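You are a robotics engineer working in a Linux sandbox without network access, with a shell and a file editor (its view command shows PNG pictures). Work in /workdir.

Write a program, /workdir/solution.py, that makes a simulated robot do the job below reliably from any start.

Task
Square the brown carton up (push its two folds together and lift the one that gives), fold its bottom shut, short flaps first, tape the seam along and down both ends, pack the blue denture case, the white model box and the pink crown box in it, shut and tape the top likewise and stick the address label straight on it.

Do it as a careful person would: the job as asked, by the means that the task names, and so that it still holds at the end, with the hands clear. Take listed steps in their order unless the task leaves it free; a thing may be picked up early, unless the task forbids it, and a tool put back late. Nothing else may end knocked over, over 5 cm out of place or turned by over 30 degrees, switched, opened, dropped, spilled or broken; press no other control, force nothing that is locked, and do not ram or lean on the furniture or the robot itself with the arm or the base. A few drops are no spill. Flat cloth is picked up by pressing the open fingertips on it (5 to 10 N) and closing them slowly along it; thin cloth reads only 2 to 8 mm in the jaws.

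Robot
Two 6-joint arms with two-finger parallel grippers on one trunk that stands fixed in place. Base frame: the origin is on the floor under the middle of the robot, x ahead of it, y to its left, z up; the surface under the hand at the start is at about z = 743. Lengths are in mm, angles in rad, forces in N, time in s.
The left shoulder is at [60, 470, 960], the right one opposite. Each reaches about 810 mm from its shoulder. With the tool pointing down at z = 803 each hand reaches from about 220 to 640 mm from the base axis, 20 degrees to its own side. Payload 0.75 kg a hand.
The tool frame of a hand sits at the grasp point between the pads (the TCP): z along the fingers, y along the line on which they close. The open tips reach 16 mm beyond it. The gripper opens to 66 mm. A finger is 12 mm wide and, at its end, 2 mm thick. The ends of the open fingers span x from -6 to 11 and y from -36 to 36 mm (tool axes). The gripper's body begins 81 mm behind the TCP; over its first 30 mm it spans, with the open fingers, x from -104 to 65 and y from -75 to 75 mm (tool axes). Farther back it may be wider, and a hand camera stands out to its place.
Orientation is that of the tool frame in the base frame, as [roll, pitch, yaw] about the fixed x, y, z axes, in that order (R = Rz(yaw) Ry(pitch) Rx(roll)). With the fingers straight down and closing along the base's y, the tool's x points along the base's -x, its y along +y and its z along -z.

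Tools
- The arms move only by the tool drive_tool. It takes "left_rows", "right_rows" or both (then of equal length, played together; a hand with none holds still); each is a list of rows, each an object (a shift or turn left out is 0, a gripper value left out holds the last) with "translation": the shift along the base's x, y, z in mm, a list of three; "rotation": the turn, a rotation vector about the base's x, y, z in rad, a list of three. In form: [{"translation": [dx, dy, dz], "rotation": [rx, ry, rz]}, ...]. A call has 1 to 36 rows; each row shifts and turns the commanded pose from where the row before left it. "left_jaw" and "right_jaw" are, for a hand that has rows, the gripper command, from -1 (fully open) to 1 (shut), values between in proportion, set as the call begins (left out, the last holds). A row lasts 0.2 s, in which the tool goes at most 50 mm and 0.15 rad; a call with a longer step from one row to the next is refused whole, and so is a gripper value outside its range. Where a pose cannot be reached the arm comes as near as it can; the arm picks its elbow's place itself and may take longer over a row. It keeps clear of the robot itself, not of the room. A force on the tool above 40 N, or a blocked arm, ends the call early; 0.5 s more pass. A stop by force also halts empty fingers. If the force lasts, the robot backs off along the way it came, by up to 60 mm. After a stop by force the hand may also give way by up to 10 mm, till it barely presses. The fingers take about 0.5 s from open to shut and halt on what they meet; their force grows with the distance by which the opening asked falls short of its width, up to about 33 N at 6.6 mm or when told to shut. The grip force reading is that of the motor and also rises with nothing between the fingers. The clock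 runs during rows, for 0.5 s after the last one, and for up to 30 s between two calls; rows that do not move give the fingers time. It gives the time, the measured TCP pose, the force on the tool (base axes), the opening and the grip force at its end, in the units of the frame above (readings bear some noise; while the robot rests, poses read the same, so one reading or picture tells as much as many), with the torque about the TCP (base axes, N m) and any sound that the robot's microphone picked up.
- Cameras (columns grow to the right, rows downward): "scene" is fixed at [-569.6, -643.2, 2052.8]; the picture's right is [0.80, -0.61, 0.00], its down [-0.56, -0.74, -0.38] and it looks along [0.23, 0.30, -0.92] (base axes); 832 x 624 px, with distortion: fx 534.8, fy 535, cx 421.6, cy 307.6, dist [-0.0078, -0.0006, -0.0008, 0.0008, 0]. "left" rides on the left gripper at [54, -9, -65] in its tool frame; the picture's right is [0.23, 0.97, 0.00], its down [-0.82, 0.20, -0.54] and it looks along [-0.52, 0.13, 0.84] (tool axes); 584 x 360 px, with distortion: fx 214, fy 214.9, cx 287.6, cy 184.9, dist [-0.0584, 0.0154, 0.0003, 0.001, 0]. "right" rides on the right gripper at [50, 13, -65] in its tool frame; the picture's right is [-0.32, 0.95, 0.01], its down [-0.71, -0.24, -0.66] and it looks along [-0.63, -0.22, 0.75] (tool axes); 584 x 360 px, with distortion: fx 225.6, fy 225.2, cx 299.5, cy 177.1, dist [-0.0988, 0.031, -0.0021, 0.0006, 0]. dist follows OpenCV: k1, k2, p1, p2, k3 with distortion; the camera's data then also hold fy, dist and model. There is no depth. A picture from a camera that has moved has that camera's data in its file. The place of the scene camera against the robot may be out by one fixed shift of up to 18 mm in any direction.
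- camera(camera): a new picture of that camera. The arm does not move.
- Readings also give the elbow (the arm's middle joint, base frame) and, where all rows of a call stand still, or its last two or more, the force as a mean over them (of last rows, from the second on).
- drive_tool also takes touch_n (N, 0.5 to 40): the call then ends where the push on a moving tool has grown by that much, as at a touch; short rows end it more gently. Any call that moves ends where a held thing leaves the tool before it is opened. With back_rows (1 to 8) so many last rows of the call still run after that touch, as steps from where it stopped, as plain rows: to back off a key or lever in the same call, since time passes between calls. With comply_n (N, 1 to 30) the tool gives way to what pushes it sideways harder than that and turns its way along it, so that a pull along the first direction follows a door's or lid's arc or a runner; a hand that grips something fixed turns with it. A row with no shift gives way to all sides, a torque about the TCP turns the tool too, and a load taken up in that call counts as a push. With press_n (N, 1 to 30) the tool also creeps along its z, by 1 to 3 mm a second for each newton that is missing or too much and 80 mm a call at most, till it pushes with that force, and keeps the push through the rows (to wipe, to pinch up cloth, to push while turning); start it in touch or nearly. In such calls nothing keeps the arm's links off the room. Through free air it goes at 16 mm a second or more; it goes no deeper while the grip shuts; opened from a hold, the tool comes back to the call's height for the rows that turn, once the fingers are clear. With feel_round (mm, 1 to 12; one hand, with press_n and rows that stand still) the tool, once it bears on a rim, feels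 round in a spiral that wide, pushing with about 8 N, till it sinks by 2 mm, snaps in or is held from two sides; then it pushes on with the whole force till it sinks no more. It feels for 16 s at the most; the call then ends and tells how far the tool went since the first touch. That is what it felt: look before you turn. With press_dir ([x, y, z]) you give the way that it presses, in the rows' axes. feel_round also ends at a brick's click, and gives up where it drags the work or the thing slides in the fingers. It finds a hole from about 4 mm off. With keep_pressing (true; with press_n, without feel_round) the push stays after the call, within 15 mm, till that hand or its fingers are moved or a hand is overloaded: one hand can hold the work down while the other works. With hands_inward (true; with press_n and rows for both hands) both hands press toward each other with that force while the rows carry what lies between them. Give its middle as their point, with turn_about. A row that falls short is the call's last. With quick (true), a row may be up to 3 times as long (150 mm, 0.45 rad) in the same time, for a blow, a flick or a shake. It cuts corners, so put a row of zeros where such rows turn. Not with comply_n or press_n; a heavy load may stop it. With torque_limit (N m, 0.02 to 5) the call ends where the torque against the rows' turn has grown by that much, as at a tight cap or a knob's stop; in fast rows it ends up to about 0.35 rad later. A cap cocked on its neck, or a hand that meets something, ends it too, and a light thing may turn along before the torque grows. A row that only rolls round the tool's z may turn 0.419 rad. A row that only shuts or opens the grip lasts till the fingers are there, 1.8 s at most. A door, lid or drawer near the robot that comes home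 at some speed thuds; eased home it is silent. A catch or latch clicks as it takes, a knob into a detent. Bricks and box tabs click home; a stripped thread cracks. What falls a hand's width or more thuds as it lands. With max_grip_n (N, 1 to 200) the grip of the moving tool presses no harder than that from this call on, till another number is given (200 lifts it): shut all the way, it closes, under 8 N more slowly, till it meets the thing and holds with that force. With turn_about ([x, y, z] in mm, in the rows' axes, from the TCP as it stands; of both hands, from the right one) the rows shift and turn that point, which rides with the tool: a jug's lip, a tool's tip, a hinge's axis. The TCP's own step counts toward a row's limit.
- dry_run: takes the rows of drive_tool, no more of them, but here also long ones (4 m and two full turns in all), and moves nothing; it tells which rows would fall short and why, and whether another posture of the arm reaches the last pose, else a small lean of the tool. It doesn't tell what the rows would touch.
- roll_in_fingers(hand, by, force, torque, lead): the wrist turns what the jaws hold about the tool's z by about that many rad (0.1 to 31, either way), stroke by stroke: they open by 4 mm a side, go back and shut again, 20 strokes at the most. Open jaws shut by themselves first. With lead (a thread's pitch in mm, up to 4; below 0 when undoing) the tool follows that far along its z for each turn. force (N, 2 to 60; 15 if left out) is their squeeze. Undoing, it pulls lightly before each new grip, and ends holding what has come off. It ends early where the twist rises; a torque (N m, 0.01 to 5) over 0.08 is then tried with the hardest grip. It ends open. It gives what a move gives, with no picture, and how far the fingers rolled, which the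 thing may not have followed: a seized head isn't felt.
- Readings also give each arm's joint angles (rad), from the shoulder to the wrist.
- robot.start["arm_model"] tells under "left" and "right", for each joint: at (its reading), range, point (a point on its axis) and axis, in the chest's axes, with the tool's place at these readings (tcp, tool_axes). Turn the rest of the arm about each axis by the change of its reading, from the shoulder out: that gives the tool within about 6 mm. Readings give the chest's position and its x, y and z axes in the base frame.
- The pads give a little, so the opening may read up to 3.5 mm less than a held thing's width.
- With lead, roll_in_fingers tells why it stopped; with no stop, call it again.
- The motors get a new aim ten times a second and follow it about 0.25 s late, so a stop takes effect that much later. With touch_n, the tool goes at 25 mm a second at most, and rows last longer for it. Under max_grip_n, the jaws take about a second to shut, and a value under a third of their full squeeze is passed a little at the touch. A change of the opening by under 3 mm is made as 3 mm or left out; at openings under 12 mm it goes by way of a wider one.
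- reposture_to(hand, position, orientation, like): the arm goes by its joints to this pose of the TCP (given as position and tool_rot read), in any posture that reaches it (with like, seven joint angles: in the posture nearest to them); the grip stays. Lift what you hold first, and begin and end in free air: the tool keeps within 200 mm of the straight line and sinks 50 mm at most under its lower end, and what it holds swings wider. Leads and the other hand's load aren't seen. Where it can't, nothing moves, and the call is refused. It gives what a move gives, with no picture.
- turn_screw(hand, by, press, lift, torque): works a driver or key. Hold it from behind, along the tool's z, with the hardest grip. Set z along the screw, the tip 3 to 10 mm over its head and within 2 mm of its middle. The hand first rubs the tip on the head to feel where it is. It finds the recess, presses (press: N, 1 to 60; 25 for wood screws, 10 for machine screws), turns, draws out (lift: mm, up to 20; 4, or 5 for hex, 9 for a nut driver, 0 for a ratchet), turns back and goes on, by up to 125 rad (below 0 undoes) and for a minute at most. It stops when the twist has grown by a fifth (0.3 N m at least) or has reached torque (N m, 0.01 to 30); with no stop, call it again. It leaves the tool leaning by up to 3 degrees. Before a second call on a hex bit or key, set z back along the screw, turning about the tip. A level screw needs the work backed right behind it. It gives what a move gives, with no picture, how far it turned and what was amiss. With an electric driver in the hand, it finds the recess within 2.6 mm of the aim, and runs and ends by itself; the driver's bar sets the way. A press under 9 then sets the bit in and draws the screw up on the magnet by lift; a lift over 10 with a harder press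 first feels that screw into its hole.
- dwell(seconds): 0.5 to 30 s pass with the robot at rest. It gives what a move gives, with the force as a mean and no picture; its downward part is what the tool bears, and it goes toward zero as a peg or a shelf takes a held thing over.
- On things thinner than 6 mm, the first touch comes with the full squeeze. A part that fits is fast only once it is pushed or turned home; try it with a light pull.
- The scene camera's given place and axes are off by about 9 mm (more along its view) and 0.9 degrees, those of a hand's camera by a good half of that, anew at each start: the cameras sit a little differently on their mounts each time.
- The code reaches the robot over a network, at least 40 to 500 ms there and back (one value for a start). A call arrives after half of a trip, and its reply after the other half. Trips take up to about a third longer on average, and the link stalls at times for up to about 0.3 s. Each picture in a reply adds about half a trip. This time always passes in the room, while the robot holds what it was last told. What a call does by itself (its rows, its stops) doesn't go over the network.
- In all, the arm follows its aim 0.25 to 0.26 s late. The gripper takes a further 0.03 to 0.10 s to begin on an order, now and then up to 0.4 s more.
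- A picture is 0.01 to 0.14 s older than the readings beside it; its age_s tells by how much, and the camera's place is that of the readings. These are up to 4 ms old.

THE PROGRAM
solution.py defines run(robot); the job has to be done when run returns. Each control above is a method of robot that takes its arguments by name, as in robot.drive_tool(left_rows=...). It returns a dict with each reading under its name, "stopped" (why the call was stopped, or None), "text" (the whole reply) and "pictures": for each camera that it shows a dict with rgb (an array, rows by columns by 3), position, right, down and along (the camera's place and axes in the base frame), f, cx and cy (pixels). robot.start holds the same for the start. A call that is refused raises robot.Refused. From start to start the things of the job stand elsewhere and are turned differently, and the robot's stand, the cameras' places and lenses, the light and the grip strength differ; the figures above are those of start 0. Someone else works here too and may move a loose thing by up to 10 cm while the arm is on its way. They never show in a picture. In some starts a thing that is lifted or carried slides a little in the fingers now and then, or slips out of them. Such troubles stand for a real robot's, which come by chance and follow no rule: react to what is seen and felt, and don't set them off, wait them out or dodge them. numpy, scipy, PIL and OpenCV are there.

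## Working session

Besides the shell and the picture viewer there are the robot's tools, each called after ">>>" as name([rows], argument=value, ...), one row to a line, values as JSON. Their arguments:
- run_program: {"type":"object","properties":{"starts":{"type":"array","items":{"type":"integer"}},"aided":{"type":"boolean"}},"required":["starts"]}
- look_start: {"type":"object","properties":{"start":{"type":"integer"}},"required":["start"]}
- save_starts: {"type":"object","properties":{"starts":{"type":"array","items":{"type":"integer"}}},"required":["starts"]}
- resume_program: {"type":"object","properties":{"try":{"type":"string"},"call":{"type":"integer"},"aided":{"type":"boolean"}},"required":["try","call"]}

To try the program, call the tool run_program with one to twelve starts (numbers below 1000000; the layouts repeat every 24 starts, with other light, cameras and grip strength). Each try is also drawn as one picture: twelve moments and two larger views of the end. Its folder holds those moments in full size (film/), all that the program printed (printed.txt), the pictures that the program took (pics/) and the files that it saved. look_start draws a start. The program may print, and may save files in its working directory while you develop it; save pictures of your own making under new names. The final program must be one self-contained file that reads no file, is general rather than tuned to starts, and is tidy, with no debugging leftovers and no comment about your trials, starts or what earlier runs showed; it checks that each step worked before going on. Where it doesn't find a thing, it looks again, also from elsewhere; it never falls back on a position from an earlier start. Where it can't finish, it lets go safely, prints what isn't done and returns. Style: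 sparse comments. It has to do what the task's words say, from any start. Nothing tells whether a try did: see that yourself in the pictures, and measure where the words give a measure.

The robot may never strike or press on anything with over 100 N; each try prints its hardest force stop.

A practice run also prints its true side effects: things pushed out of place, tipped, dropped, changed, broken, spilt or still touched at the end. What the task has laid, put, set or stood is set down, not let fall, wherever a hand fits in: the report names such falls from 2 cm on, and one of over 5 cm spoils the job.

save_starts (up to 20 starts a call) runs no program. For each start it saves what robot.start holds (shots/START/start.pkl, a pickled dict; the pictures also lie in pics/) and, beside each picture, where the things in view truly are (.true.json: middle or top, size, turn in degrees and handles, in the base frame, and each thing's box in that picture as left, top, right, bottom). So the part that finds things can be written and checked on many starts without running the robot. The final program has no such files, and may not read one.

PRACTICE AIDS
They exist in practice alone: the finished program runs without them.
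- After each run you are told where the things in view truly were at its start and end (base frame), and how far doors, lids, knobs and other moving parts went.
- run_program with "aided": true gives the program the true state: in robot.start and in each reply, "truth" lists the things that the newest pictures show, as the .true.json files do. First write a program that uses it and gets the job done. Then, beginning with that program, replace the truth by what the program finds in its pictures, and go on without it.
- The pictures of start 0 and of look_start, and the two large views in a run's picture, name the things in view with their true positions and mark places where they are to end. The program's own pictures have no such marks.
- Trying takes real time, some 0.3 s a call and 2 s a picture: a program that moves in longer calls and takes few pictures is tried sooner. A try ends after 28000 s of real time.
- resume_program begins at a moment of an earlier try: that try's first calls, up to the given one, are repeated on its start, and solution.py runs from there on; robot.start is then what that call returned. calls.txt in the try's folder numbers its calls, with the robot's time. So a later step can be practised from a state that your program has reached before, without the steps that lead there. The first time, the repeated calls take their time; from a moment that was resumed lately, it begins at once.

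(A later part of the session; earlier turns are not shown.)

```bash
cd /workdir && cat src/e_things.py src/f_bench.py
```

```text
# ---------------------------------------------------------------- the things

BENCH, FEEDER = 743, 75
LENGTH, WIDTH, HEIGHT, FLAP, BOARD = 200, 140, 91, 71, 4
SIDES = LEFT, RIGHT, NEAR, FAR = range(4)


def frame(x):
    return Pose(x[:3], rz(x[3]))


class Carton:
    """Its x holds the point of the table under its middle, its yaw, its skew and the angles of the four flaps
    that are up or, while it lies, toward the robot. Its length runs from the left arm to the right one."""
    name = 'carton'

    def __init__(self):
        self.x, self.lying, self.lower, self.taped = None, True, 0, False

    def middle(self, x):
        if self.lying:
            return frame(x) @ Pose(UP * (WIDTH / 2 * cosd(x[4]) + BOARD), rx(90))
        return frame(x).raised(HEIGHT / 2 + (BOARD / 2 if self.lower else FLAP))

    @property
    def rim(self):
        return self.middle(self.x).raised(HEIGHT / 2)

    @property
    def flaps(self):
        return self.x[5:]

    def blocks(self, x):
        across, pose, blocks = rz(-x[4]) @ EY * WIDTH / 2, self.middle(x), []
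        for side, wall in enumerate((Pose(-EX * LENGTH / 2, rz(180 - x[4])), Pose(EX * LENGTH / 2, rz(-x[4])),
                                     Pose(-across, rz(-90)), Pose(across, rz(90)))):
            wall = pose @ wall @ Pose(EX * BOARD / 2)
            length, top = (WIDTH, HEIGHT / 2 - 3.5) if side < NEAR else (LENGTH, HEIGHT / 2)
            blocks.append(Block(wall, (BOARD, length, 2 * top)))
            for end, angle in ((1, x[5 + side]), (-1, self.lower)):
                hinge = wall @ Pose(UP * end * top, ry(-end * angle))
                blocks.append(Block(hinge.ahead(end * FLAP / 2), (BOARD, length - 6, FLAP)))
        return blocks

    def turned(self, spot):
        """The carton after a quarter turn away from the robot."""
        other = copy.copy(self)
        other.lying, other.lower, other.taped = not self.lying, self.lower if self.lying else 90, False
        other.x = vec(*spot.p, spot.yaw, 2, 0, 0, 0, 0)
        return other

    def find(self, views, area, floor):
        if self.x is None:
            return self.find_flat(views, area, floor)
        outline = Outline(self.blocks, self.x, views, step=12)
        found = (self.find_flat(views, area, floor) if self.x[4] > 85
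                 else self.fit(outline, outline.sweep(self.x, 44, range(-15, 16, 3))))
        if found[1] > 0.48:
            return found
        guesses = [x for skew in ((0,) if self.lower or self.taped else range(0, 81 if self.lying else 41, 10))
                   for x in outline.sweep(changed(self.x, 4, skew), 140, range(-48, 49, 6))]
        return max(found, self.fit(outline, sorted(guesses, key=outline.score)[-5:]), key=lambda f: f[1])

    def fit(self, outline, guesses, again=True):
        fixed, found = self.lying or self.taped, []
        for x in guesses:
            lean = vec(*rz(x[3])[:, 0] * -self.lying * WIDTH / 2 * sind(1) * cosd(x[4]), 0, 1, 0, 0, 0, 0)
            x = max((x + k * lean for k in range(-12, 13, 2) if not (k and (self.lower or self.taped))), key=outline.score)
            for side in () if fixed else SIDES:
                angles = [a for a in range(-12, 91, 3) if side >= NEAR or abs(a - self.flaps[side]) < 36]
                x = outline.scan(x, 5 + side, angles)
            found.append(outline.refine(x, (8, 8, 0.3, 4, 4) + (0 if fixed else 6,) * 4))
        rating = lambda f: outline.score(f[0]) * f[1]
        best = max(found, key=rating)
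        if again and best[1] < 0.75:
            return max(best, self.fit(outline, [changed(best[0], [3, 4], best[0][3:5] + d) for d in (-3, 3)], False), key=rating)
        return best

    def find_flat(self, views, area, floor):
        creases = [((-170, y), (170, y)) for y in (-115, -44, 44, 115)]
        folds = [((x, -115), (x, 115)) for x in (-170, 170)] + [((x, 45 * s), (x, 115 * s)) for x in (-34, -26) for s in (-1, 1)]
        found = []
        for z in (-2, 8, 18) if self.x is None else (9,):
            points = grid(*area, 4, floor + z)
            tones, seen = zip(*(view.pick(view.tone, points) for view in views))
            seen = ndimage.binary_erosion(seen, np.ones((1, 3, 3)))[..., None]
            u, v = ((g * seen).sum(0) / (seen.sum(0) + 0.1 * len(views)) for g in np.gradient(tones, axis=(2, 1)))
            slope = [(a * b).sum(-1).astype(np.float32) for a, b in ((u, u), (u, v), (v, v))]
            found.append(match(points, [(folds, lambda yaw: ridges(slope, yaw, 0.02)),
                                        (creases, lambda yaw: ridges(slope, yaw + 90, 0.02))], range(-170, 10, 2)))
        pose, _ = max(found, key=lambda f: f[1])
        x = vec(*pose.raised(-10).p, pose.yaw, 88, 0, 0, 0, 0)
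        x, share = Outline(self.blocks, x, views, step=16).refine(x, (9, 9, 9 if self.x is None else 0.3, 3))
        return x, 1.25 * share


class Box:
    """One of the things to pack. Its x holds the middle of its bottom, its yaw and its size."""

    def __init__(self, name, size, radius, colour, patch_colour, patch):
        self.name, self.size, self.radius = name, vec(*size), radius
        self.colour, self.patch_colour, self.patch = colour, patch_colour, patch
        self.x, self.tumbled, self.upright, self.decoy = None, False, True, None

    def blocks(self, x):
        length, width, y = self.patch * x[[4, 5, 5]] * self.upright
        body = frame(x).raised(x[6] / 2), x[4:7]
        return [Rounded(*body, self.radius) if self.radius else Block(*body),
                Block(frame(x) @ Pose((0, y, x[6])), (length, width, 0))]

    def find(self, views, area, floor):
        found = []
        for order in ([0, 1, 2], [0, 1, 2], [0, 2, 1], [1, 2, 0])[:4 if self.tumbled else 1]:
            self.upright = not found
            found.append((*self.find_lying(views, area, floor, self.size[order]), self.upright))
        x, score, self.upright = max(found, key=lambda f: f[1])
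        return x, score

    def find_lying(self, views, area, floor, size):
        points, (length, width, y) = grid(*area, 2.5, floor + size[2]), self.patch * size[[0, 1, 1]] * self.upright
        body = vote(views, points, self.colour) * (self.upright or self.decoy.distance(points) > 0)
        parts = [(oblong(0.82 * size[0], 0.72 * size[1] - y, -y / 2), body), (oblong(*size[:2] + 20), 1 - body)]
        if self.upright:
            parts.append((oblong(0.8 * length, 0.6 * width, y), vote(views, points, self.patch_colour)))
        pose, score = match(points, parts, range(0, 360 if y else 180, 6))
        x = vec(*pose.p[:2], floor, pose.yaw, *size)
        outline = Outline(self.blocks, x, nearest(views, pose.p), step=5)
        x, share = outline.refine(outline.sweep(x, 4, range(-12, 13, 4))[0], (5, 5, 0.3, 6, 3, 2, 2), (2, 1.5, 1, 0.8, 0.8))
        return x, min(score if self.upright else score ** 3, share)


class Label:
    """The label on its feeder; its x axis leads from the free end to the feeder."""
    name = 'address label'
    x = None

    @staticmethod
    def blocks(x):
        return [Block(frame(x), (114, 76, 0)), Block(frame(x) @ Pose(-3 * EX), (20, 62, 0))]

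    @property
    def feeder(self):
        return Block(frame(self.x) @ Pose((32, 0, -38)), (110, 120, 74))

    def find(self, views, area, floor):
        points = grid(*area, 3, floor + FEEDER)
        white = vote(views, points, 'white')
        pose, score = match(points, [(oblong(12, 54), vote(views, points, 'red')), (oblong(104, 68), white),
                                     (oblong(134, 96), 1 - white)], range(-90, 90, 4))
        x = vec(*pose.p, pose.yaw)
        x, share = Outline(self.blocks, x, nearest(views, pose.p)).refine(x, (5, 5, 3, 4))
        return x, min(score, share)


class Gun:
    """The tape gun. Its origin is the middle of the roller; its x axis leads from the handle to it and z out of the hub.
    Its x holds the middle of the roll and the yaw, roll and pitch."""
    name = 'tape gun'
    hub, handle = vec(-106, 60, 1), vec(-236, 36, 0)
    parts = (Drum(Pose(hub), (110, 110, 50)), Drum(Pose(hub), (76, 76, 50.2)), Drum(Pose(), (23, 23, 52)),
             Block(Pose((-233, 36, 0)), (126, 21, 29)), Wedge(Pose((-88, 36.5, -27.5)), (190, 81, 2)))
    rests = (29, 0, 0), (26, 180, 0), (55, -90, -21), (58, 90, -7)  # height, roll and pitch: flat or on edge
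    x, tumbled = None, False

    def pose(self, x):
        return frame(x) @ Pose(R=ry(x[5]) @ rx(x[4])) @ Pose(-self.hub)

    def level(self, x):
        """The pose of a gun that lies flat, hub up, with its handle in the same place."""
        return Pose(self.pose(x) @ self.handle, rz(x[3])) @ Pose(-self.handle)

    def blocks(self, x):
        return [self.pose(x) @ part for part in self.parts]

    def find(self, views, area, floor):
        points, found = grid(*area, 4, floor + 54), []
        red, handle = vote(views, points, 'red'), vote(views, points - 18 * UP, 'red')
        for height, roll, pitch in self.rests[:4 if self.tumbled else 1]:
            bare, brown = slice(9, 11) if roll else slice(12), vote(views, points + 46 * UP * bool(pitch), 'brown')
            marks = [(oblong(40, 24), brown)] if pitch else [(circle(28)[bare], red), (circle(47)[bare], brown)]
            pose, score = match(points, marks + [(circle(66), 1 - red), ([[(x, -24 * cosd(roll)) for x in (-180, -80)]], handle)],
                                range(0, 360, 4))
            x = vec(*pose.p[:2], floor + height, pose.yaw, roll, pitch)
            outline = Outline(self.blocks, x, nearest(views, pose.p))
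            x = outline.sweep(x, 16 if pitch else 8, range(-12, 13, 2))[0]
            x, share = outline.refine(x, (5, 5, 2, 4) + (4, 4) * self.tumbled)
            found.append((x, min(score, share)))
        return max(found, key=lambda f: f[1])


class HeldGun(Gun):
    """Its x holds how far the gun has slipped in the fingers, and its swing, pry and twist between them."""
    bulk = vec((0, 0, 14, 15), (0, 0, -14, 15), (-35, 18, 0, 30), (-180, 36, 0, 18),
               *[(30 * cosd(a) - 107, 30 * sind(a) + 60, 0, 29) for a in range(0, 360, 60)])
    x = vec(-3, 1, 0, 133, 0, 0)

    def __init__(self, arm):
        self.arm = arm

    @staticmethod
    def grip(x):
        return Pose(x[:3] + Gun.handle, rx(x[5]) @ rz(-x[4]) @ pointing(x[3])).ahead(-13)

    def find(self, views):
        hand = self.arm.pose
        shape = lambda x: [pose @ part for pose in [hand @ self.grip(x).inv()] for part in self.parts]
        outline = Outline(shape, self.x, views)
        x, pries = changed(self.x, [1, 5], (1, 0)), np.arange(-8, 11, 1.5)
        x = outline.best(x, [changed(x, [3, 4], (swing, pry)) for swing in np.arange(95, 165, 1.5) for pry in pries])
        x = outline.best(x, [changed(x, [0, 4], (x[0] + slip, pry)) for slip in range(-30, 25, 6) for pry in pries])
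        x = outline.best(x, [changed(x, [0, 2, 3], (x[0] + slip, sunk, x[3] - (sunk - x[2]) / 2.4 + swing))
                             for slip in (-6, 0, 6) for sunk in range(-12, 29, 4) for swing in np.arange(-3, 4, 1.5)])
        return outline.refine(x, (6, 2, 4, 3, 3, 3))


def nearest(views, point, count=8):
    return sorted((v for v in views if v.pick(v.clear, point[None])[1][0]), key=lambda v: norm(v.pose.p - point))[:count]


# ---------------------------------------------------------------- the bench

SURVEY = ((330, 400, 1040, 0, 0, 0), (280, 390, 1000, 30, -35, 0), (400, 330, 950, 38, -30, 0), (300, 260, 1000, 10, 0, -50),
          (290, 130, 1060, 5, -10, 0), (230, -30, 1000, 35, -35, 0), (330, 20, 1020, 20, -50, -25), (430, -110, 960, 48, -45, 0),
          (430, -30, 1110, 45, -50, -20), (420, 130, 1050, 15, -85, 0), (570, 200, 1110, 35, -55, 20), (450, 330, 1190, 25, -35, 0),
          (440, 300, 1060, 25, -85, 30), (480, 280, 1180, 60, -50, 175), (400, 180, 1040, 50, -90, 170), (480, -40, 1000, 55, -35, 170),
          (350, 20, 1060, 45, -25, 150), (340, 260, 1050, 45, -10, 160))
AREA = (130, -720), (820, 470)
SURE = 0.4


def distance(arm, points):
    return norm((points - arm.shoulder)[..., :2], axis=-1)


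def beyond(value, limit, scale):
    return (np.maximum(value - limit, 0) / scale) ** 2


def choose(options, margins, enough=8, most=60, least=-np.inf):
    """The first option with enough margin, or else the best one. Of several margins the smallest counts.
    The search goes on for longer while no option has the least margin."""
    best = None, -np.inf
    for count, option in enumerate(options, 1):
        value = np.inf
        if all((value := min(value, margin(option))) > best[1] for margin in np.atleast_1d(margins)):
            best = option, value
        if best[1] >= enough or count >= most * (5 if best[1] < least else 1):
            break
    return best


def mendable(margin):
    """A shortfall counts for little if it can still be made good."""
    return max(margin, margin / 20)


def straight_edge(depth, inside):
    """The depth at which the points change most sharply from outside to inside, and how many of them do."""
    counts, edges = np.histogram(depth, np.arange(-500, 501, 5), weights=inside - 0.5)
    steps = np.convolve(counts, np.repeat((1, -1), 3), 'valid')
    return edges[steps.argmax() + 3], steps.max()


class Bench(Rig):
    """Knows where the things are and where there is room for them."""

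    def __init__(self, robot):
        super().__init__(robot)
        self.carton, self.gun, self.label = Carton(), Gun(), Label()
        self.boxes = [Box('blue denture case', (83, 57, 38), 8, 'blue', 'white', (0.625, 0.425, 0)),
                      Box('white model box', (78, 54, 46), 0, 'white', 'green', (1, 0.3, 0.35)),
                      Box('pink crown box', (45, 37, 25), 4.5, 'pink', 'white', (0.74, 0.415, 0))]
        self.floor, self.space, self.gun_home = BENCH, None, None
        self.things['table'] = [span((0, -1000, 0), (1000, 1000, BENCH + 160)), span((570, -1000, 0), (1000, 1000, BENCH + 290))]

    def both(self, way):
        """The values of way for the carton's left end (-1) and its right end (1), by arm."""
        return {self.left: way(-1), self.right: way(1)}

    def pictures(self, *arms):
        self.note(self.robot.dwell(seconds=0.5), [])
        return [View(self, arm, self.robot.camera(camera=arm.name)['pictures'][arm.name]) for arm in arms]

    def station(self, arm, x=300, y=480, z=1060, tilt=0, bearing=0, roll=0):
        self.reach({arm: [Pose((x, y * arm.side, z), pointing(tilt, bearing * arm.side, roll * arm.side))]})

    def tour(self, shift):
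        views = []
        for arm in self.arms:
            self.station(self.other(arm))
            for station in SURVEY:
                self.station(arm, *station + shift * vec(20, -40, 15, 0, 10, 15))
                views += self.pictures(arm)
        return views

    def survey(self):
        things = [self.carton, self.gun, self.label] + self.boxes
        views = [View(self, arm, self.robot.start['pictures'][arm.name]) for arm in self.arms]
        for attempt in range(2):
            views += self.tour(attempt)
            for gate in (0.2, 0.012):
                cloud = calibrate(self.arms, views, gate)
            for arm in self.arms:
                balance(arm, views)
            for thing in things:
                if self.accept(thing, *thing.find(views[-2 * len(SURVEY):], AREA, self.floor)) and thing is self.carton:
                    self.floor = thing.x[2]
            missing = [thing.name for thing in things if thing.x is None]
            if not missing:
                break
        else:
            raise Failed('not found: ' + ', '.join(missing))
        self.gun_home = self.gun.x
        self.things['feeder'] = [self.label.feeder]
        for box in self.boxes:
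            box.decoy = Block(frame(self.label.x), (140, 110, 160))  # the label looks like a box that shows a blank face
        self.things['table'] = [span((0, -1000, 0), (1000, 1000, self.floor))]
        self.map_clutter(cloud)
        self.map_table(views)

    def accept(self, thing, x, score):
        if score > SURE:
            self.put(thing, x)
        return score > SURE

    def put(self, thing, x):
        thing.x, self.things[thing.name] = x, thing.blocks(x)

    def map_clutter(self, points):
        """Keeps the points that belong to no known thing. The higher one is, the more neighbours it needs to be believed."""
        height, balls = points[:, 2] - self.floor, np.insert(points, 3, 20, 1)
        known = self.around('clutter') + [Block(frame(self.carton.x), (LENGTH + WIDTH, HEIGHT + 2 * FLAP, 600))]
        believed = (height < 290) & ((cdist(points, points) < 45).sum(1) > height / 60)
        self.things['clutter'] = [balls[believed & (clearance(balls[:, None], known) > 0)]]

    def map_table(self, views):
        points, bare, seen = grid(*AREA, 5, self.floor), 0, 0
        border = frame(self.carton.x) @ rim_points(195, 140)
        for view in views:
            tones, inside = view.pick(view.tone, border)
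            if inside.mean() > 0.4:
                tone, inside_all = view.pick(cv2.blur(view.tone, (3, 3)), points)
                bare += inside_all & (norm((tone - np.median(tones[inside], axis=0)) / (0.4, 0.14, 0.14), axis=-1) < 1)
                seen += inside_all
        covers = [block for thing in self.boxes + [self.carton, self.gun] for block in self.things[thing.name]]
        bare, covered = bare > 0.35 * seen, np.min([block.distance(points) for block in covers], axis=0) < 12
        free = ndimage.binary_opening(ndimage.binary_closing(bare | covered, iterations=2), iterations=2)
        yaw = max(range(-30, 31), key=lambda a: straight_edge(points[~covered] @ rz(a)[:, 0], bare[~covered])[1])
        for depth in (points @ rz(yaw)[:, 0], points @ -rz(yaw)[:, 1]):
            free &= depth > straight_edge(depth[~covered], bare[~covered])[0]
        self.space = 5 * (ndimage.distance_transform_edt(free) - ndimage.distance_transform_edt(~free))

    def elbow_room(self, points, *but):
        """How far points on the table lie from the things on it."""
        balls = np.concatenate([points + 15 * UP, np.zeros(points.shape[:-1] + (1,))], -1)
        return clearance(balls[..., None, :], self.around('table', 'clutter', *but))

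    def table_room(self, points):
        column, row = np.moveaxis((points[..., :2] - AREA[0]) / 5, -1, 0)
        return ndimage.map_coordinates(self.space, [row, column], order=1, cval=-99)

    def spots(self, cost, yaws, cell=20):
        """Frames on the table, the cheapest first. The cost gets a function that places points in all frames."""
        cells = grid((240, -320), (640, 300), cell, self.floor).reshape(-1, 1, 3)
        costs = np.array([cost(lambda points: cells + np.reshape(points, (-1, 3)) @ rz(yaw).T, yaw) for yaw in yaws])
        for k, i in zip(*np.unravel_index(np.argsort(costs, axis=None), costs.shape)):
            yield Pose(cells[i, 0], rz(yaws[k]))

    def margin(self, ways, *but, gap=None):
        return min(arm.plan(poses, self.around(*but), gap)[0] for arm, poses in ways.items())

    def look(self, target, arms, away, attempt=0, slopes=(58, 48, 38)):
        arms = [arm for arm in arms if distance(arm, target) < 850] or arms[:1]
        for arm in sorted(arms, key=lambda arm: arm.side * arm.pose.p[1]):
            others = self.obstacles(arm)
            bearing = heading(target - arm.shoulder) + arm.side * (0, 35, -30)[attempt % 3]
            options = (looking(arm, target, bearing + arm.side * b, slope, away + more)
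                       for more in (0, 50, 100, 170) for b in (0, 25, -25) for slope in slopes)
            self.reach({arm: [choose(options, lambda pose: arm.plan([pose], others, OPEN)[0], 20)[0]]}, OPEN)
        return self.pictures(*arms)

    def locate(self, thing, arms=None, height=0, away=300, reach=150):
        """Looks at a thing anew, from further sides until it is found."""
        views, place = [], thing.x[:3]
        arms = arms or [min(self.free_arms(), key=lambda arm: distance(arm, place) + norm(arm.pose.p - place))]
        for attempt in range(3):
            views += self.look(place + UP * height, arms, away + 30 * attempt, attempt)
            if len(views) > 1 and self.accept(thing, *thing.find(views, (thing.x - reach, thing.x + reach), self.floor)):
                return views
        raise Failed(f'the {thing.name} is not to be seen')

    def search(self, thing):
        """Looks for a thing near its last place and then all over the table."""
        with contextlib.suppress(Failed):
            return self.locate(thing)
        thing.tumbled = True
        self.things.pop(thing.name, None)
        views = [view for arm in self.free_arms() for y in (0, 350) for attempt in range(2)
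                 for view in self.look(vec(450, y * arm.side, self.floor), [arm], 430, attempt)]
        thing.x = thing.find(views, AREA, self.floor)[0]
        return self.locate(thing)

    def confirm(self, thing, arm):
        """Makes sure from close by that a thing has not been moved."""
        outline = Outline(thing.blocks, thing.x, self.pictures(arm), step=4)
        guesses = [thing.x] + outline.sweep(thing.x, 9, range(-4, 5, 2), 1.5)
        x, share = max((outline.refine(x, (2, 2, 1, 2), (4, 3, 2, 1.5, 1)) for x in guesses), key=lambda f: f[1])
        if not self.accept(thing, x, share - 0.13):
            raise Failed(f'the {thing.name} is not where it was')

    def attempt(self, step):
        """Tells whether the step got through, and takes the hands back if not."""
        try:
            step()
        except Failed as trouble:
            trace('trouble', trouble, [f.name for f in traceback.extract_tb(trouble.__traceback__)[1:]])
            print(f'Setback: {trouble}.')
            with contextlib.suppress(Failed):
                self.back_off()
            return False
        return True

    def locate_carton(self):
        return self.locate(self.carton, self.free_arms(), self.carton.middle(self.carton.x).p[2] - self.floor, 370, 300)
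```

```bash
cd /workdir && cat src/d_fit.py src/y_job.py; cat t26.py t27.py exp/q2.py
```

```text
# ---------------------------------------------------------------- fitting blocks to pictures

class Outline:
    """The edges of shape(x), a list of blocks. The parameters x begin with a position and a yaw."""

    def __init__(self, shape, x, views, screens=(), step=8):
        self.shape, self.views, self.screens = shape, views, list(screens)
        self.samples = [block.edges(step) for block in shape(x)]

    def points(self, blocks):
        return np.vstack([b.pose @ (s[:, 0] * b.size / 2) for b, s in zip(blocks, self.samples)])

    def seen(self, x, cell=6):
        """For each view: the numbers, places, pixels and normals of the samples in sight, one to a cell of pixels."""
        blocks = self.shape(x)
        points = self.points(blocks)
        along, facing = np.vstack([s[:, 1:] @ b.pose.R.T for b, s in zip(blocks, self.samples)]).transpose(1, 0, 2)
        for view in self.views:
            rays = unit(points - view.pose.p)
            own = np.flatnonzero(view.pick(view.clear, points)[1] & (abs((rays * facing).sum(1)) < 0.13)
                                 & (abs((rays * along).sum(1)) < 0.96))
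            for block in blocks + self.screens:
                own = own[~block.hides(view.pose.p, points[own])]
            if len(own) > 5:
                own = own[np.unique(view.project(points[own])[0] // cell @ (1, 1e5), return_index=True)[1]]
                pixels = view.project(points[own])[0]
                yield view, own, points[own], pixels, unit(view.project(points[own] + along[own])[0] - pixels)[:, ::-1] * (1, -1)

    @staticmethod
    def support(view, pixels, normals):
        column, row = np.moveaxis(np.clip(pixels / 2 + 0.5, 0, np.array(view.lines.shape[:0:-1]) - 1).astype(int), -1, 0)
        return view.lines[np.rint(heading(normals.T) / 15).astype(int) % 12, row, column].sum(-1, dtype=float) - 0.06 * len(normals)

    def score(self, x):
        return sum(self.support(view, pixels, normals) for view, _, _, pixels, normals in self.seen(x))

    def sweep(self, x, reach, turns, cell=4):
        """The best few of all shifts within reach at each of the turns."""
        shifts = grid((-reach, -reach), (reach + 1, reach + 1), max(cell, reach / 22), 0)
        scores = np.zeros((len(turns),) + shifts.shape[:2])
        for score, yaw in zip(scores, turns):
            for view, _, points, _, normals in self.seen(changed(x, 3, x[3] + yaw)):
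                score += self.support(view, view.project(points[::2] + shifts[:, :, None])[0], normals[::2])
        peaks = sorted(np.argwhere(scores == ndimage.maximum_filter(scores, 5)), key=lambda p: -scores[tuple(p)])
        return [np.concatenate([x[:3] + shifts[i, j], [x[3] + turns[k]], x[4:]]) for k, i, j in peaks[:3]]

    def best(self, x, options):
        """The best of many options that are seen much like x."""
        points = np.array([self.points(self.shape(option)) for option in options])
        return options[np.argmax(sum(self.support(view, view.project(points[:, own])[0], normals)
                                     for view, own, _, _, normals in self.seen(x)))]

    def scan(self, x, index, values):
        return max((changed(x, index, v) for v in values), key=self.score)

    def refine(self, x, spread, widths=(3, 2, 1.5, 1, 1, 0.8)):
        """Draws the edges to those in the pictures. Returns x and the share of the samples that lie on one."""
        start, spread, share = x, np.array(spread, float), 0
        free = np.flatnonzero(spread)
        offsets = np.arange(-7, 7.1, 0.5)
        for width in widths:
            nearby = np.array([self.points(self.shape(changed(x, i, x[i] + 0.1))) for i in free])
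            H, g, hits = np.diag(spread[free] ** -2.0), (start - x)[free] / spread[free] ** 2, [[False]]
            for view, own, points, pixels, normals in self.seen(x, 1):
                across = pixels[:, None] + offsets[:, None] * normals[:, None]
                profile = sum(cv2.remap(view.tone, (across + t * normals[:, None, ::-1] * (1, -1)).astype(np.float32),
                                        None, cv2.INTER_LINEAR) for t in (-1.5, 0, 1.5)) / 3
                slope = norm(profile[:, 2:] - profile[:, :-2], axis=-1)
                before, here, after = slope[:, :-2], slope[:, 1:-1], slope[:, 2:]
                place = offsets[2:-2] + 0.25 * (after - before) / np.maximum(2 * here - before - after, 1e-6)
                clearness = (here >= np.maximum(before, after)) * here ** 2 / (here ** 2 + 0.03 ** 2)
                weight = clearness * np.exp(-0.5 * (place / width) ** 2)
                weight /= weight.sum(1, keepdims=True) + 0.3
                J = ((view.project(nearby[:, own])[0] - pixels) * normals).sum(-1) * 10
                H += J * weight.sum(1) @ J.T / width ** 2
                g += J @ (weight * place).sum(1) / width ** 2
                close = np.maximum(view.focus[0] / norm(points - view.pose.p, axis=1, keepdims=True), 1)
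                hits.append(((clearness > 0.4) & (abs(place) < close)).any(1))
            x, share = changed(x, free, x[free] + np.linalg.solve(H, g)), np.concatenate(hits).mean()
        return x, share


def changed(x, index, value):
    x = np.array(x, float)
    x[index] = value
    return x


def grid(low, high, cell, z):
    return np.stack(np.meshgrid(np.arange(low[0], high[0], cell), np.arange(low[1], high[1], cell), [float(z)]), -1)[:, :, 0]


def vote(views, points, colour):
    """The share of the views in which each point has the colour."""
    values, seen = zip(*(view.pick(view.mask(colour).astype(np.float32), points) for view in views))
    return (np.array(values) * seen).sum(0) / (np.sum(seen, 0) + 0.03 * len(views))


def match(points, marks, yaws):
    """Where on a level grid a pattern fits best. Its marks are lines, each with a map that is high along them."""
    cell, best = points[0, 1, 0] - points[0, 0, 0], (-1, None)
    for yaw in yaws:
        score = 1
        for lines, layer in marks:
            dots = np.vstack([np.linspace(a, b, int(norm(vec(*a) - b)) + 1) for a, b in lines]) @ rz(yaw)[:2, :2].T / cell
            half = int(abs(dots).max()) + 1.5
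            kernel = np.histogram2d(dots[:, 1], dots[:, 0], np.arange(-half, half + 1))[0] / len(dots)
            layer = (layer(yaw) if callable(layer) else layer).astype(np.float32)
            score = score * cv2.filter2D(layer, -1, kernel, borderType=cv2.BORDER_CONSTANT)
        if score.max() > best[0]:
            best = score.max(), Pose(points.reshape(-1, 3)[score.argmax()], rz(yaw))
    return best[1], abs(best[0]) ** (1 / len(marks))


def loop(corners):
    return list(zip(corners, np.roll(corners, 1, 0)))


def oblong(length, width, y=0):
    return loop(vec((1, 1), (1, -1), (-1, -1), (-1, 1)) * (length / 2, width / 2) + (0, y))


def circle(radius):
    return loop([rz(a)[:2, 0] * radius for a in range(0, 360, 30)])


def rim_points(half_length, half_width):
    return np.vstack([np.linspace((*a, 0), (*b, 0), 9)[1:] for a, b in oblong(2 * half_length, 2 * half_width)])



# ---------------------------------------------------------------- the job

class Job(Squaring, Folding, Taping, Packing, Labelling):
    def work_margin(self, rim):
        return min([self.gun_room(rim) - 15] + [self.margin(ways, 'carton') for ways in self.folding_ways(rim)]
                   + [self.margin(ways, 'carton', self.gun.name) for ways in self.taping_ways(rim)])

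    def clear_space(self):
        """Moves aside a box that leaves the carton no spot within easy reach of both hands."""
        margin = lambda spot: min(self.work_margin(spot.raised(HEIGHT + FLAP)), self.standing_room(spot) - 20,
                                  self.landing_room(spot, 34), self.lifting_margin(self.carton.turned(spot), spot) + 10)
        for _ in range(3):
            boxes = {box.name: self.things.pop(box.name) for box in self.boxes}
            best, cleared = choose(self.work_spots(), margin, 18, 30)
            self.things.update(boxes)
            if choose(self.work_spots(), margin, 13, 30)[1] >= min(cleared - 5, 13):
                return
            wanted = [Block(best @ Pose(10 * EY), (LENGTH + 100, WIDTH + 20, 200))]
            box = choose(sorted(self.boxes, key=lambda b: wanted[0].distance(b.x[:3])), lambda b: self.plan_fetching(b)[0][0], 4)[0]
            taker = min(self.arms, key=lambda arm: distance(arm, box.x[:3]))
            if not self.attempt(lambda: self.move_box(box, taker, wanted, lambda spot: wanted[0].distance(spot.p) - 70)):
                self.recover(box)

    def turn(self, spots, later):
        for gap, play in zip((CLAMP, 26, 46, CLAMP), (18, 45, 70, 70)):
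            if self.carton.x[4] > SKEW and self.carton.lying:
                self.square()
            self.slide_for(self.turning_spots, lambda spot: 3 * self.lifting_margin(self.carton, spot), (play, 0))
            if self.turn_over(spots(), later, gap):
                return
        raise Failed('the carton does not turn over')

    def stand_on_top(self):
        self.turn(self.work_spots, lambda spot: self.work_margin(spot.raised(HEIGHT + FLAP)) / 2)

    def lay_on_side(self):
        self.turn(lambda: self.turning_spots(flaps=45), lambda spot: self.plan_turn(self.carton.turned(spot), spot)[1])

    def stand_upright(self):
        def later(spot):
            upright = self.carton.turned(spot)
            return min(self.fetching_margin(box, upright.blocks(upright.x)) - unhindered[box] + 10 for box in self.boxes)

        unhindered = {box: self.fetching_margin(box, []) for box in self.boxes}
        self.turn(self.packing_spots, later)

    def keep_in_reach(self):
        """Slides the carton to where both hands can fold, tape and label it."""
        def margin(spot):
            rim = spot.raised(self.carton.rim.p[2] - self.floor)
            return min(self.work_margin(rim), 2 * self.plan_label(rim)[1] + 2 if self.packed else 99)
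        self.slide_for(self.work_spots, margin, (6, 2, 0))

    def take_gun(self):
        self.keep_in_reach()
        super().take_gun()

    def finish(self):
        """Puts down what the hands still hold and takes them clear."""
        if len(self.right.load) and not self.in_hand:
            self.put_gun_away()
        for box in self.boxes:
            self.put_back(box)
        for arm in self.arms:
            self.attempt(lambda: self.station(arm))
        self.attempt(lambda: self.jaws(dict.fromkeys(self.free_arms(), OPEN)))


def run(robot):
    job = Job(robot)
    stages = [('find the things', job.survey), ('square the carton up', job.clear_space, job.square),
              ('fold the bottom shut', job.stand_on_top, job.keep_in_reach, job.fold_flaps), ('tape the bottom', job.tape),
              ('pack the three things', job.lay_on_side, job.stand_upright, job.pack),
              ('fold the top shut', job.keep_in_reach, job.fold_flaps), ('tape the top', job.tape),
              ('stick the label on', job.stick_label)]
    try:
        while stages:
            for step in stages[0][1:]:
                step()
            del stages[0]
    except (Failed, robot.Refused) as trouble:
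        print(f'Stopped: {trouble}. Not done: {", ".join(stage[0] for stage in stages)}.')
    job.finish()
exec(open('t1.py').read())
import sys
cases=[('103_start260',(973,976)),('103_start266',(503,506)),('103_start266',(500,503)),('103_start266',(476,479,482,485,488,491,494,497)),('103_start266',(1043,1046)),('103_start266',(1076,1079)),('103_start266',(1181,1184)),('103_start266',(1214,1217)),('103_start265',(459,462)),('099_start250',(498,501)),('103_start260',(426,429))]
ims=[]
for d,ns in cases:
    views=[]
    for n in ns:
        job,v,_=undump(f'runs/{d}/v{n}.pkl'); views+=v
    g=job.gun; g.tumbled=True; area=AREA if len(ns)>3 else (g.x-150,g.x+150); out=[]
    t=time.time()
    for r in Gun.rests:
        g.rests=(r,); out.append(g.find(views,area,job.floor))
    x,s=max(out,key=lambda f:f[1]); print(d,ns[0],[round(f[1],2) for f in out],(x-vec(0,0,job.floor,0,0,0)).round(),'%.1fs'%(time.time()-t))
    ims.append(draw(views[-1],Outline(g.blocks,x,views),x,(0,0,255),1))
sheet(ims[:9],3)
exec(open('t1.py').read())
views=[]
for n in (970,973,976):
    try: job,v,_=undump(f'runs/103_start260/v{n}.pkl'); views+=v
    except FileNotFoundError: print('no',n)
g=job.gun; g.tumbled=True; area=(g.x-150,g.x+150); print(g.x,job.floor)
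m0=match
def match(*a):
    r=m0(*a); print('match',r[0].p.round(),r[0].yaw,r[1]); return r
g.rests=Gun.rests[2:3]; x,s=g.find(views,area,job.floor); print(x,s)
O=Outline(g.blocks,x,views)
x2,s2=O.refine(O.sweep(vec(495,-458,job.floor+55,17,-90,-21),16,range(-12,13,2))[0],(5,5,2,4,4,4)); print(x2,s2)
sheet([draw(v,O,k,(0,0,255),1) for k in (x,x2) for v in views],len(views))
def run(robot):
    global spy
    R,N,V='099_start246',307,280
    spy=Spy(robot,N); instrument()
    job,views,_=undump('/workdir/runs/%s/v%d.pkl'%(R,V))
    rim=job.carton.rim; left,right=job.arms
    for a in job.arms: a.read(robot.start); a.restart(); a.gap=a.width; a.adrift=False
    right.gap=0
    def st(*a):
        job.pictures(*job.arms); print(*a,(rim.inv()@(right.pose@(2.5,0,16))).round(),right.width,spy.state())
    job.look(rim@(66,72,20),[left],260,0,(30,)); st('307')
    P=lambda *a: pinch_pose(rim,1,*a)
    job.move({right:P(22,12)},pushes={right:NONE}); st('22')
    job.jaws({right:20},2); st('j20')
    for t in (.25,.5,.75,1):
        job.move({right:P(22,12+88*t,10*t)},20); st(t)
```

```bash
cd /workdir && cat src/b_arm.py
```

```text
# ---------------------------------------------------------------- arms

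UPPER, FORE, HAND, KINK = 305.85, 300.0, 199.7, 0.196
Q_MIN = vec(-3.05, -1.81, 0.33, -3.05, -1.83, -3.05)
Q_MAX = vec(3.05, 1.22, 3.0, 3.05, 2.19, 3.05)
FRICTION = rad([0.2, 0.65, 0.48, 0.15, 0.12, 0.3])
STIFFNESS = vec(55, 265, 227, 100, 150, 15) * 1000
SHOULDER, OPEN = vec(60, 470, 960), 66.0
CAMERA = vec(52, 0, -65)
FINGER = vec((2, 2, 11, 5), (1, 4, 0, 8), (-1, 7, -15, 12), (-12, 11, -35, 13), (6, 11, -35, 13), (-20, 13, -55, 14),
             (8, 13, -55, 14))
PALM = vec(*[(-7, y, -86, 21) for y in range(-56, 57, 28)], (0, 0, -115, 26), (0, 0, -148, 42), (0, 0, -200, 33),
           (52, 0, -78, 18), (-88, 0, -113, 28), (-50, 0, -118, 14))
NO_LOAD = np.zeros((0, 4))
STAND = span((-200, -600, 0), (187, 600, 845))


class Arm:
    """One arm. Poses and joints are true ones: the readings plus the calibrated joint offsets."""

    def __init__(self, name, reading):
        self.name = name
        self.side = 1 if name == 'left' else -1
        self.shoulder = SHOULDER * (1, self.side, 1)
        self.signs = vec(-self.side, 1, 1, -self.side, 1, -self.side)
        self.offset, self.seat, self.eye = np.zeros(6), NONE, Pose()
        self.gap = OPEN
        self.unload()
        self.read(reading)
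        self.sight = reading['pictures'][name]['along'] @ self.raw.R
        self.restart()

    def unload(self):
        self.load, self.weight, self.least_width = NO_LOAD, 0, -1

    def adjust(self, offset, seat, eye):
        shift = seat - self.seat
        self.shoulder, self.raw, self.aim = self.shoulder + shift, self.raw.shifted(shift), self.aim.shifted(shift)
        self.goal_q = self.goal_q + offset - self.offset
        self.offset, self.seat, self.eye = offset, seat, eye

    def chain(self, q):
        a = deg(q)
        base = rz(a[0])
        elbow = self.shoulder + base @ vec(np.sin(q[1] + KINK), 0, np.cos(q[1] + KINK)) * UPPER
        fore = base @ ry(a[1] + a[2]) @ rz(a[3])
        wrist = elbow + fore[:, 2] * FORE
        R = fore @ ry(a[4]) @ rz(a[5])
        points = np.array([self.shoulder, self.shoulder, elbow, wrist, wrist, wrist])
        hinges = np.array([UP, base[:, 1], base[:, 1], fore[:, 2], fore[:, 1], R[:, 2]])
        return Pose(wrist + R[:, 2] * HAND, R), points, hinges

    def fk(self, q):
        return self.chain(q)[0]

    def ik(self, pose, near=None):
        w = pose.p - pose.R[:, 2] * HAND - self.shoulder
        c = (w @ w - UPPER ** 2 - FORE ** 2) / (2 * UPPER * FORE)
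        bend = np.arccos(min(max(c, -1), 1)) - max(c - 1, 0)
        lean = np.arctan2(np.hypot(w[0], w[1]), w[2]) - np.arctan2(FORE * np.sin(bend), UPPER + FORE * np.cos(bend))
        waist = np.arctan2(w[1], w[0])
        M = (rz(deg(waist)) @ ry(deg(lean + bend))).T @ pose.R
        both = [vec(waist, lean - KINK, bend + KINK, np.arctan2(s * M[1, 2], s * M[0, 2]),
                    s * np.arccos(min(max(M[2, 2], -1), 1)), np.arctan2(s * M[2, 1], -s * M[2, 0])) for s in (1, -1)]
        if near is None:
            return both
        return min((near + wrap(q - near) for q in both), key=lambda q: norm(q - near))

    def room(self, q):
        """The least distance of a joint from its limit, of the arm from full stretch, or of the hand from the forearm."""
        folded = max(1.85 - abs(q[4]), np.cos(q[5]) * np.sign(q[4]) + 0.5)
        stretched = 0.76 * (q[2] - KINK) * abs(q[2] - KINK) - 0.05
        return min(np.delete(q - self.offset - Q_MIN, 2).min(), (Q_MAX - q + self.offset).min(), stretched, folded)

    def balls(self, q, gap=None):
        pose, points, _ = self.chain(q)
        finger = FINGER + vec(0, (max(self.gap, self.width) if gap is None else gap) / 2, 0, 0)
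        upper = points[1] + np.arange(4)[:, None] / 4 * (points[2] - points[1])
        fore = points[2] + np.arange(8)[:, None] / 7 * (points[3] - points[2])
        return np.vstack([carried(pose, np.vstack([finger, finger * vec(1, -1, 1, 1), PALM, self.load])),
                          np.column_stack([np.vstack([upper, fore]), np.full(12, 33)])])

    def gaps(self, postures, things, gap=None):
        """The clearance from the things, and from the stand as the robot's own guard reckons it."""
        commanded = np.array([self.balls(q - self.offset, gap)[:2 * len(FINGER) + len(PALM)] for q in postures])
        return np.minimum(clearance([self.balls(q, gap) for q in postures], things),
                          clearance(commanded - (*self.seat, 0), [STAND]) + 3)

    def plan(self, poses, things=(), gap=None):
        """The better way through the poses: its margin (mm) to things, limits and wrist flips, and its postures."""
        poses = filled(poses)
        allowed = [2.5 * a.angle_to(b) + norm(b.p - a.p) / 150 for a, b in zip(poses, poses[1:])]
        found = []
        for q in self.ik(poses[0]):
            track = [q]
            for pose in poses[1:]:
                track.append(self.ik(pose, track[-1]))
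            flip = (abs(np.diff(track, axis=0))[:, 3] - allowed).max(initial=0)
            bent = min(p[4] * np.sign(q[4]) for p in track) if allowed else 1
            margin = min(100 * min(map(self.room, track)), 40 - 60 * flip, 150 * bent - 10)
            found.append((min(margin, 25) - norm(q - self.goal_q), margin, track))
        _, margin, track = max(found, key=lambda f: f[0])
        if margin <= 0:
            return margin - 100, track
        if things:
            margin = min(margin, self.gaps(track, things, gap).min())
        return margin, track

    def sag(self, q):
        pose, points, hinges = self.chain(q)
        hand = pose.R[:, 2] - 0.12 * pose.R[:, 0]
        fore = hand + hinges[3]
        levers = np.array([hand, fore + 2.4 * unit(points[2] - points[1]), fore, hand, hand, hand])
        return rad(vec(0, 0.42, 0.42, 0.47, 0.2, 0.6)) * (np.cross(UP, levers) * hinges).sum(1)

    def give(self, q, force):
        pose, points, hinges = self.chain(q)
        return np.cross(hinges, pose.p - points) @ force / STIFFNESS

    def spring(self, q, force):
        return self.fk(q + self.give(q, force)).p - self.fk(q).p

    def read(self, reading):
        get = lambda key: np.array(reading[f'{self.name}_{key}'], float)
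        self.raw = Pose(get('position') + self.seat, Rotation.from_euler('xyz', get('tool_rot')).as_matrix())
        self.raw_q = np.delete(get('joint angles'), 2) * self.signs
        self.force, self.width = get('wrist_force'), float(get('grip_width'))

    @property
    def q(self):
        return self.raw_q + self.offset

    @property
    def pose(self):
        return self.fk(self.q) @ self.fk(self.raw_q).inv() @ self.raw

    @property
    def goal(self):
        return self.fk(self.goal_q)

    @property
    def lag(self):
        return self.goal.p - self.pose.p

    def restart(self):
        """Takes the arm's place as its goal. While it is adrift, the robot's commanded pose is only a guess."""
        self.aim, self.goal_q, self.adrift = self.fk(self.raw_q - self.sag(self.q)), self.q, True
        self.way, self.trim, self.push = np.zeros(6), np.zeros(6), NONE

    def want(self, q, push):
        """The command that brings the joints to q, with allowance for sag, friction and the wanted push."""
        step = q - self.goal_q
        self.way = np.clip(self.way + (step + self.give(q, push - self.push)) / rad(0.15), -1, 1)
        self.trim *= np.exp(-norm(step[:3]) / 0.6)
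        self.goal_q, self.push = q, push
        extra = self.way * FRICTION + self.trim + self.give(q, push + UP * self.weight) - self.sag(q)
        return np.clip(q - self.offset + extra, Q_MIN - 0.02, Q_MAX + 0.02)

    def row(self, q, push):
        aim = self.fk(self.want(q, push))
        shift, spin = aim.p - self.aim.p, turn_of(aim.R @ self.aim.R.T)
        part = min(1, 49.5 / max(norm(shift), 1e-9), 0.148 / max(norm(spin), 1e-9))
        self.aim = self.aim.toward(aim, part)
        return {'translation': (shift * part).tolist(), 'rotation': (spin * part).tolist()}

    def correct(self):
        miss = self.goal_q - self.q
        far = abs(miss) > rad(vec(0.07, 0.07, 0.1, 0.15, 0.15, 0.4))
        way = np.where(far, np.sign(miss), self.way)
        self.trim += np.where(far, np.clip(miss, -0.05, 0.05), 0) - 0.15 * (way - self.way) * FRICTION
        self.way = way


def between(a, b, fine=1.0):
    """Postures from a (left out) to b, a row apart."""
    d = abs(b - a)
    rows = int(fine * max(d @ vec(600, 600, 450, 150, 200, 0) / 55, d.sum() / 0.2, d.max() / 0.12)) + 1
    return list(np.linspace(a, b, rows + 1)[1:])


class Rig:
    """Moves the two arms and keeps them clear of the known things."""

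    def __init__(self, robot):
        self.robot = robot
        self.left, self.right = self.arms = [Arm(name, robot.start) for name in ('left', 'right')]
        self.stopped, self.heard = None, ''
        self.things = {'stand': [STAND]}

    def other(self, arm):
        return self.right if arm is self.left else self.left

    def free_arms(self):
        return [arm for arm in self.arms if not len(arm.load)]

    def around(self, *but):
        return [thing for name, things in self.things.items() if name not in but for thing in things]

    def obstacles(self, arm):
        other = self.other(arm)
        return self.around() + [other.balls(other.q) * (1, 1, 1, 1.6)]

    def play(self, tracks, pushes=None, gaps=None, hold=0, **options):
        """Runs the arms along lists of postures. Tells whether they got through."""
        pushes, gaps = pushes or {}, gaps or {}
        arms = [a for a in self.arms if a in tracks or a in gaps or a in pushes]
        rows = max([len(t) for t in tracks.values()] + [1]) + hold
        for arm, gap in gaps.items():
            arm.gap = gap
            options[arm.name + '_jaw'] = float(np.clip(1 - 2 * gap / OPEN, -1, 1))
        before = {a: a.push for a in arms}
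        for first in range(0, rows, 36):
            for arm in arms:
                track = tracks.get(arm) or [arm.goal_q]
                change = pushes.get(arm, before[arm]) - before[arm]
                options[arm.name + '_rows'] = [
                    arm.row(track[min(i, len(track) - 1)], before[arm] + change * min(1, (i + 1) / min(3, rows)))
                    for i in range(first, min(first + 36, rows))]
            if not self.note(self.robot.drive_tool(**options), arms):
                return False
        return True

    def note(self, reply, moved):
        short = [arm for arm in moved if f'{arm.name} hand out of reach' in reply['text']]
        self.stopped = reply['stopped'] or ('out of reach' if short else None)
        self.heard += ''.join(line for line in reply['text'].splitlines() if line.startswith('heard'))
        for arm in self.arms:
            arm.read(reply)
        for arm in self.arms if reply['stopped'] else short:
            arm.restart()
        for arm in self.arms:
            if arm.width < arm.least_width:
                arm.unload()
                raise Failed(f'a thing has slipped out of the {arm.name} hand')
        return not self.stopped

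    def move(self, ways, step=35, spin=0.11, tries=3, **options):
        """Takes each arm along straight lines through its poses, in step with the other."""
        ways = {a: [a.goal] + (w if isinstance(w, list) else [w]) for a, w in ways.items()}
        tracks = {a: [] for a in ways}
        for leg in range(1, max(map(len, ways.values()), default=0)):
            ends = {a: w[leg - 1:leg + 1] for a, w in ways.items() if leg < len(w)}
            rows = max(a.steps_to(b, step, spin) for a, b in ends.values())
            for (arm, (a, b)), i in itertools.product(ends.items(), range(rows)):
                last = (tracks[arm] or [arm.goal_q])[-1]
                q = arm.ik(a.toward(b, (i + 1) / rows), last)
                if arm.room(q) < min(-0.04, arm.room(last)):
                    raise Failed(f'the {arm.name} arm does not reach {b.p.round()}')
                tracks[arm].append(q)
        if self.play(tracks, **options):
            return
        if 'left the tool' not in self.stopped or not tries:
            raise Failed(self.stopped)
        self.move({arm: way[-1] for arm, way in ways.items()}, step, spin, tries - 1, **options)

    def route(self, arm, goal):
        """A chain of postures to the goal that stays clear of the things and of the other arm."""
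        things = self.obstacles(arm)
        ends = [arm.goal_q, goal]
        at_ends = arm.gaps(ends, things)

        def free(qs):
            need = np.minimum((at_ends - 3 + 40 * cdist(qs, ends)).min(1), 18)
            return (arm.gaps(qs, things) > need).all() and min(map(arm.room, qs)) > -0.1

        if free(between(*ends, 2)):
            return ends
        random = np.random.default_rng(0)
        nodes = [arm.ik(arm.fk(q).ahead(-back).raised(up), q)
                 for q in ends for back, up in ((0, 70), (0, 160), (70, 0), (70, 90))]
        nodes += [q - vec(0, up, 0, 0, 0, 0) for q in ends + [sum(ends) / 2] for up in (0.15, 0.4)]
        for spread in (0, 0.25, 0.6):
            nodes += [q + spread * (random.normal(size=6) - vec(0, 1, 0, 0, 0, 0)) for q in np.linspace(*ends, 25) if spread]
            usable = ends + [q for q in nodes if free([q])]
            cost, sound = cdist(usable, usable, w=vec(4, 4, 3, 1, 1, 0.5)) + 0.2, set()
            while (before := shortest_path(cost, indices=0, return_predecessors=True)[1])[1] >= 0:
                chain = [1]
                while chain[0]:
                    chain.insert(0, before[chain[0]])
                for i, j in zip(chain, chain[1:]):
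                    if (i, j) not in sound and not free(between(usable[i], usable[j], 2)):
                        cost[i, j] = cost[j, i] = np.inf
                        break
                    sound.add((i, j))
                else:
                    return [usable[i] for i in chain]
        raise Failed(f'no free way for the {arm.name} arm')

    def hop(self, arm, q, splits=3):
        """Takes the arm to a posture by its joints, which also works with a straight wrist or elbow."""
        start = arm.goal_q
        want = arm.want(q, NONE)
        aim = arm.fk(want)
        try:
            reply = self.robot.reposture_to(hand=arm.name, position=aim.p.tolist(),
                                            orientation=Rotation.from_matrix(aim.R).as_euler('xyz').tolist(),
                                            like=np.insert(want * arm.signs, 2, 0).tolist())
        except self.robot.Refused:
            arm.goal_q = start
            if not splits:
                return self.play({arm: between(start, q)})
            return self.hop(arm, (start + q) / 2, splits - 1) and self.hop(arm, q, splits - 1)
        arm.aim, arm.adrift = aim, False
        return self.note(reply, [arm])

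    def go(self, arm, goal, gap=None):
        """Takes an arm through free air to a posture."""
        gaps = {} if gap in (None, arm.gap) else {arm: gap}
        arm.gap = gaps.get(arm, arm.gap)
        for _ in range(3):
            chain = self.route(arm, goal)
            track = chain[:1] + [q for a, b in zip(chain, chain[1:]) for q in between(a, b)]
            for straight, group in itertools.groupby(zip(track, track[1:]), lambda s: any(abs(q[4]) < 0.2 or q[2] < 0.28 for q in s)):
                part = [b for _, b in group]
                if straight:
                    stops = [q for q in part[:-1] if any(np.allclose(q, c) for c in chain)] + part[-1:]
                    through = (not gaps or self.jaws(gaps)) and all(self.hop(arm, q) for q in stops)
                else:
                    through = self.play({arm: part}, pushes={arm: NONE}, gaps=gaps, hold=3 * (bool(gaps) and len(part) < 4))
                gaps = {}
                if not through:
                    break
            if not self.stopped and (arm.adrift or norm(arm.lag) > 15):
                self.hop(arm, goal, 0)
            if norm(arm.pose.p - arm.fk(goal).p) < 25 and abs(arm.q - goal).max() < 0.8 and not self.stopped:
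                return
        raise Failed(f'the {arm.name} arm was held up on its way')

    def reach(self, ways, gap=None):
        """Takes each arm to the first of its poses, in a posture that suits the others."""
        plans = {arm: arm.plan(poses) for arm, poses in ways.items()}
        for arm, (_, track) in plans.items():
            if min(map(arm.room, track)) < -0.03:
                raise Failed(f'the work is out of reach of the {arm.name} arm')
        for arm, (_, track) in plans.items():
            self.go(arm, track[0], gap)

    def lift(self, height, *arms):
        """Raises the hands, and draws them back where they would get out of reach."""
        ways = {}
        for arm in arms or self.arms:
            options = [arm.goal.shifted(height * (UP + k * unit(arm.shoulder - arm.goal.p) * (1, 1, 0))) for k in (0, 0.3, 0.6)]
            options = [arm.ik(pose, arm.goal_q) for pose in options] + [arm.goal_q - vec(0, height / 400, 0, 0, 0, 0)]
            ways[arm] = arm.fk(max(options, key=lambda q: min(arm.room(q), q[4] * np.sign(arm.goal_q[4]) - 0.12, 0.03)))
        self.move(ways, 20, pushes=dict.fromkeys(ways, NONE))

    def back_off(self):
        """Stops pushing, parts empty fingers and raises the hands from wherever they have got to."""
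        for arm in self.arms:
            arm.goal_q, arm.trim = arm.q, np.zeros(6)
        for arm in self.free_arms():
            arm.unload()
        self.play({}, pushes=dict.fromkeys(self.arms, NONE), hold=3, gaps={arm: max(arm.gap, 40) for arm in self.free_arms()})
        self.lift(110)

    def settle(self, *arms, within=1.2, tries=3):
        for _ in range(tries):
            off = [a for a in arms if norm(a.lag) > within or a.pose.angle_to(a.goal) > 0.01 * within]
            if not off:
                break
            for arm in off:
                arm.correct()
            self.play({a: [a.goal_q] for a in off})

    def jaws(self, gaps, hold=3, **options):
        return self.play({}, gaps=gaps, hold=hold, **options)

    def press(self, pushes, hold=2):
        return self.play({}, pushes=pushes, hold=hold)

    def bear_down(self, most, *arms):
        """Presses harder until the hands are down at their goals."""
        for _ in range(3):
            high = [arm for arm in arms or self.arms if arm.lag[2] < -1 and arm.push[2] > -most]
            if high and not self.stopped:
                self.press({arm: vec(*arm.push[:2], max(arm.push[2] + arm.lag[2] / arm.spring(arm.goal_q, UP)[2], -most))
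                            for arm in high}, 1)
```

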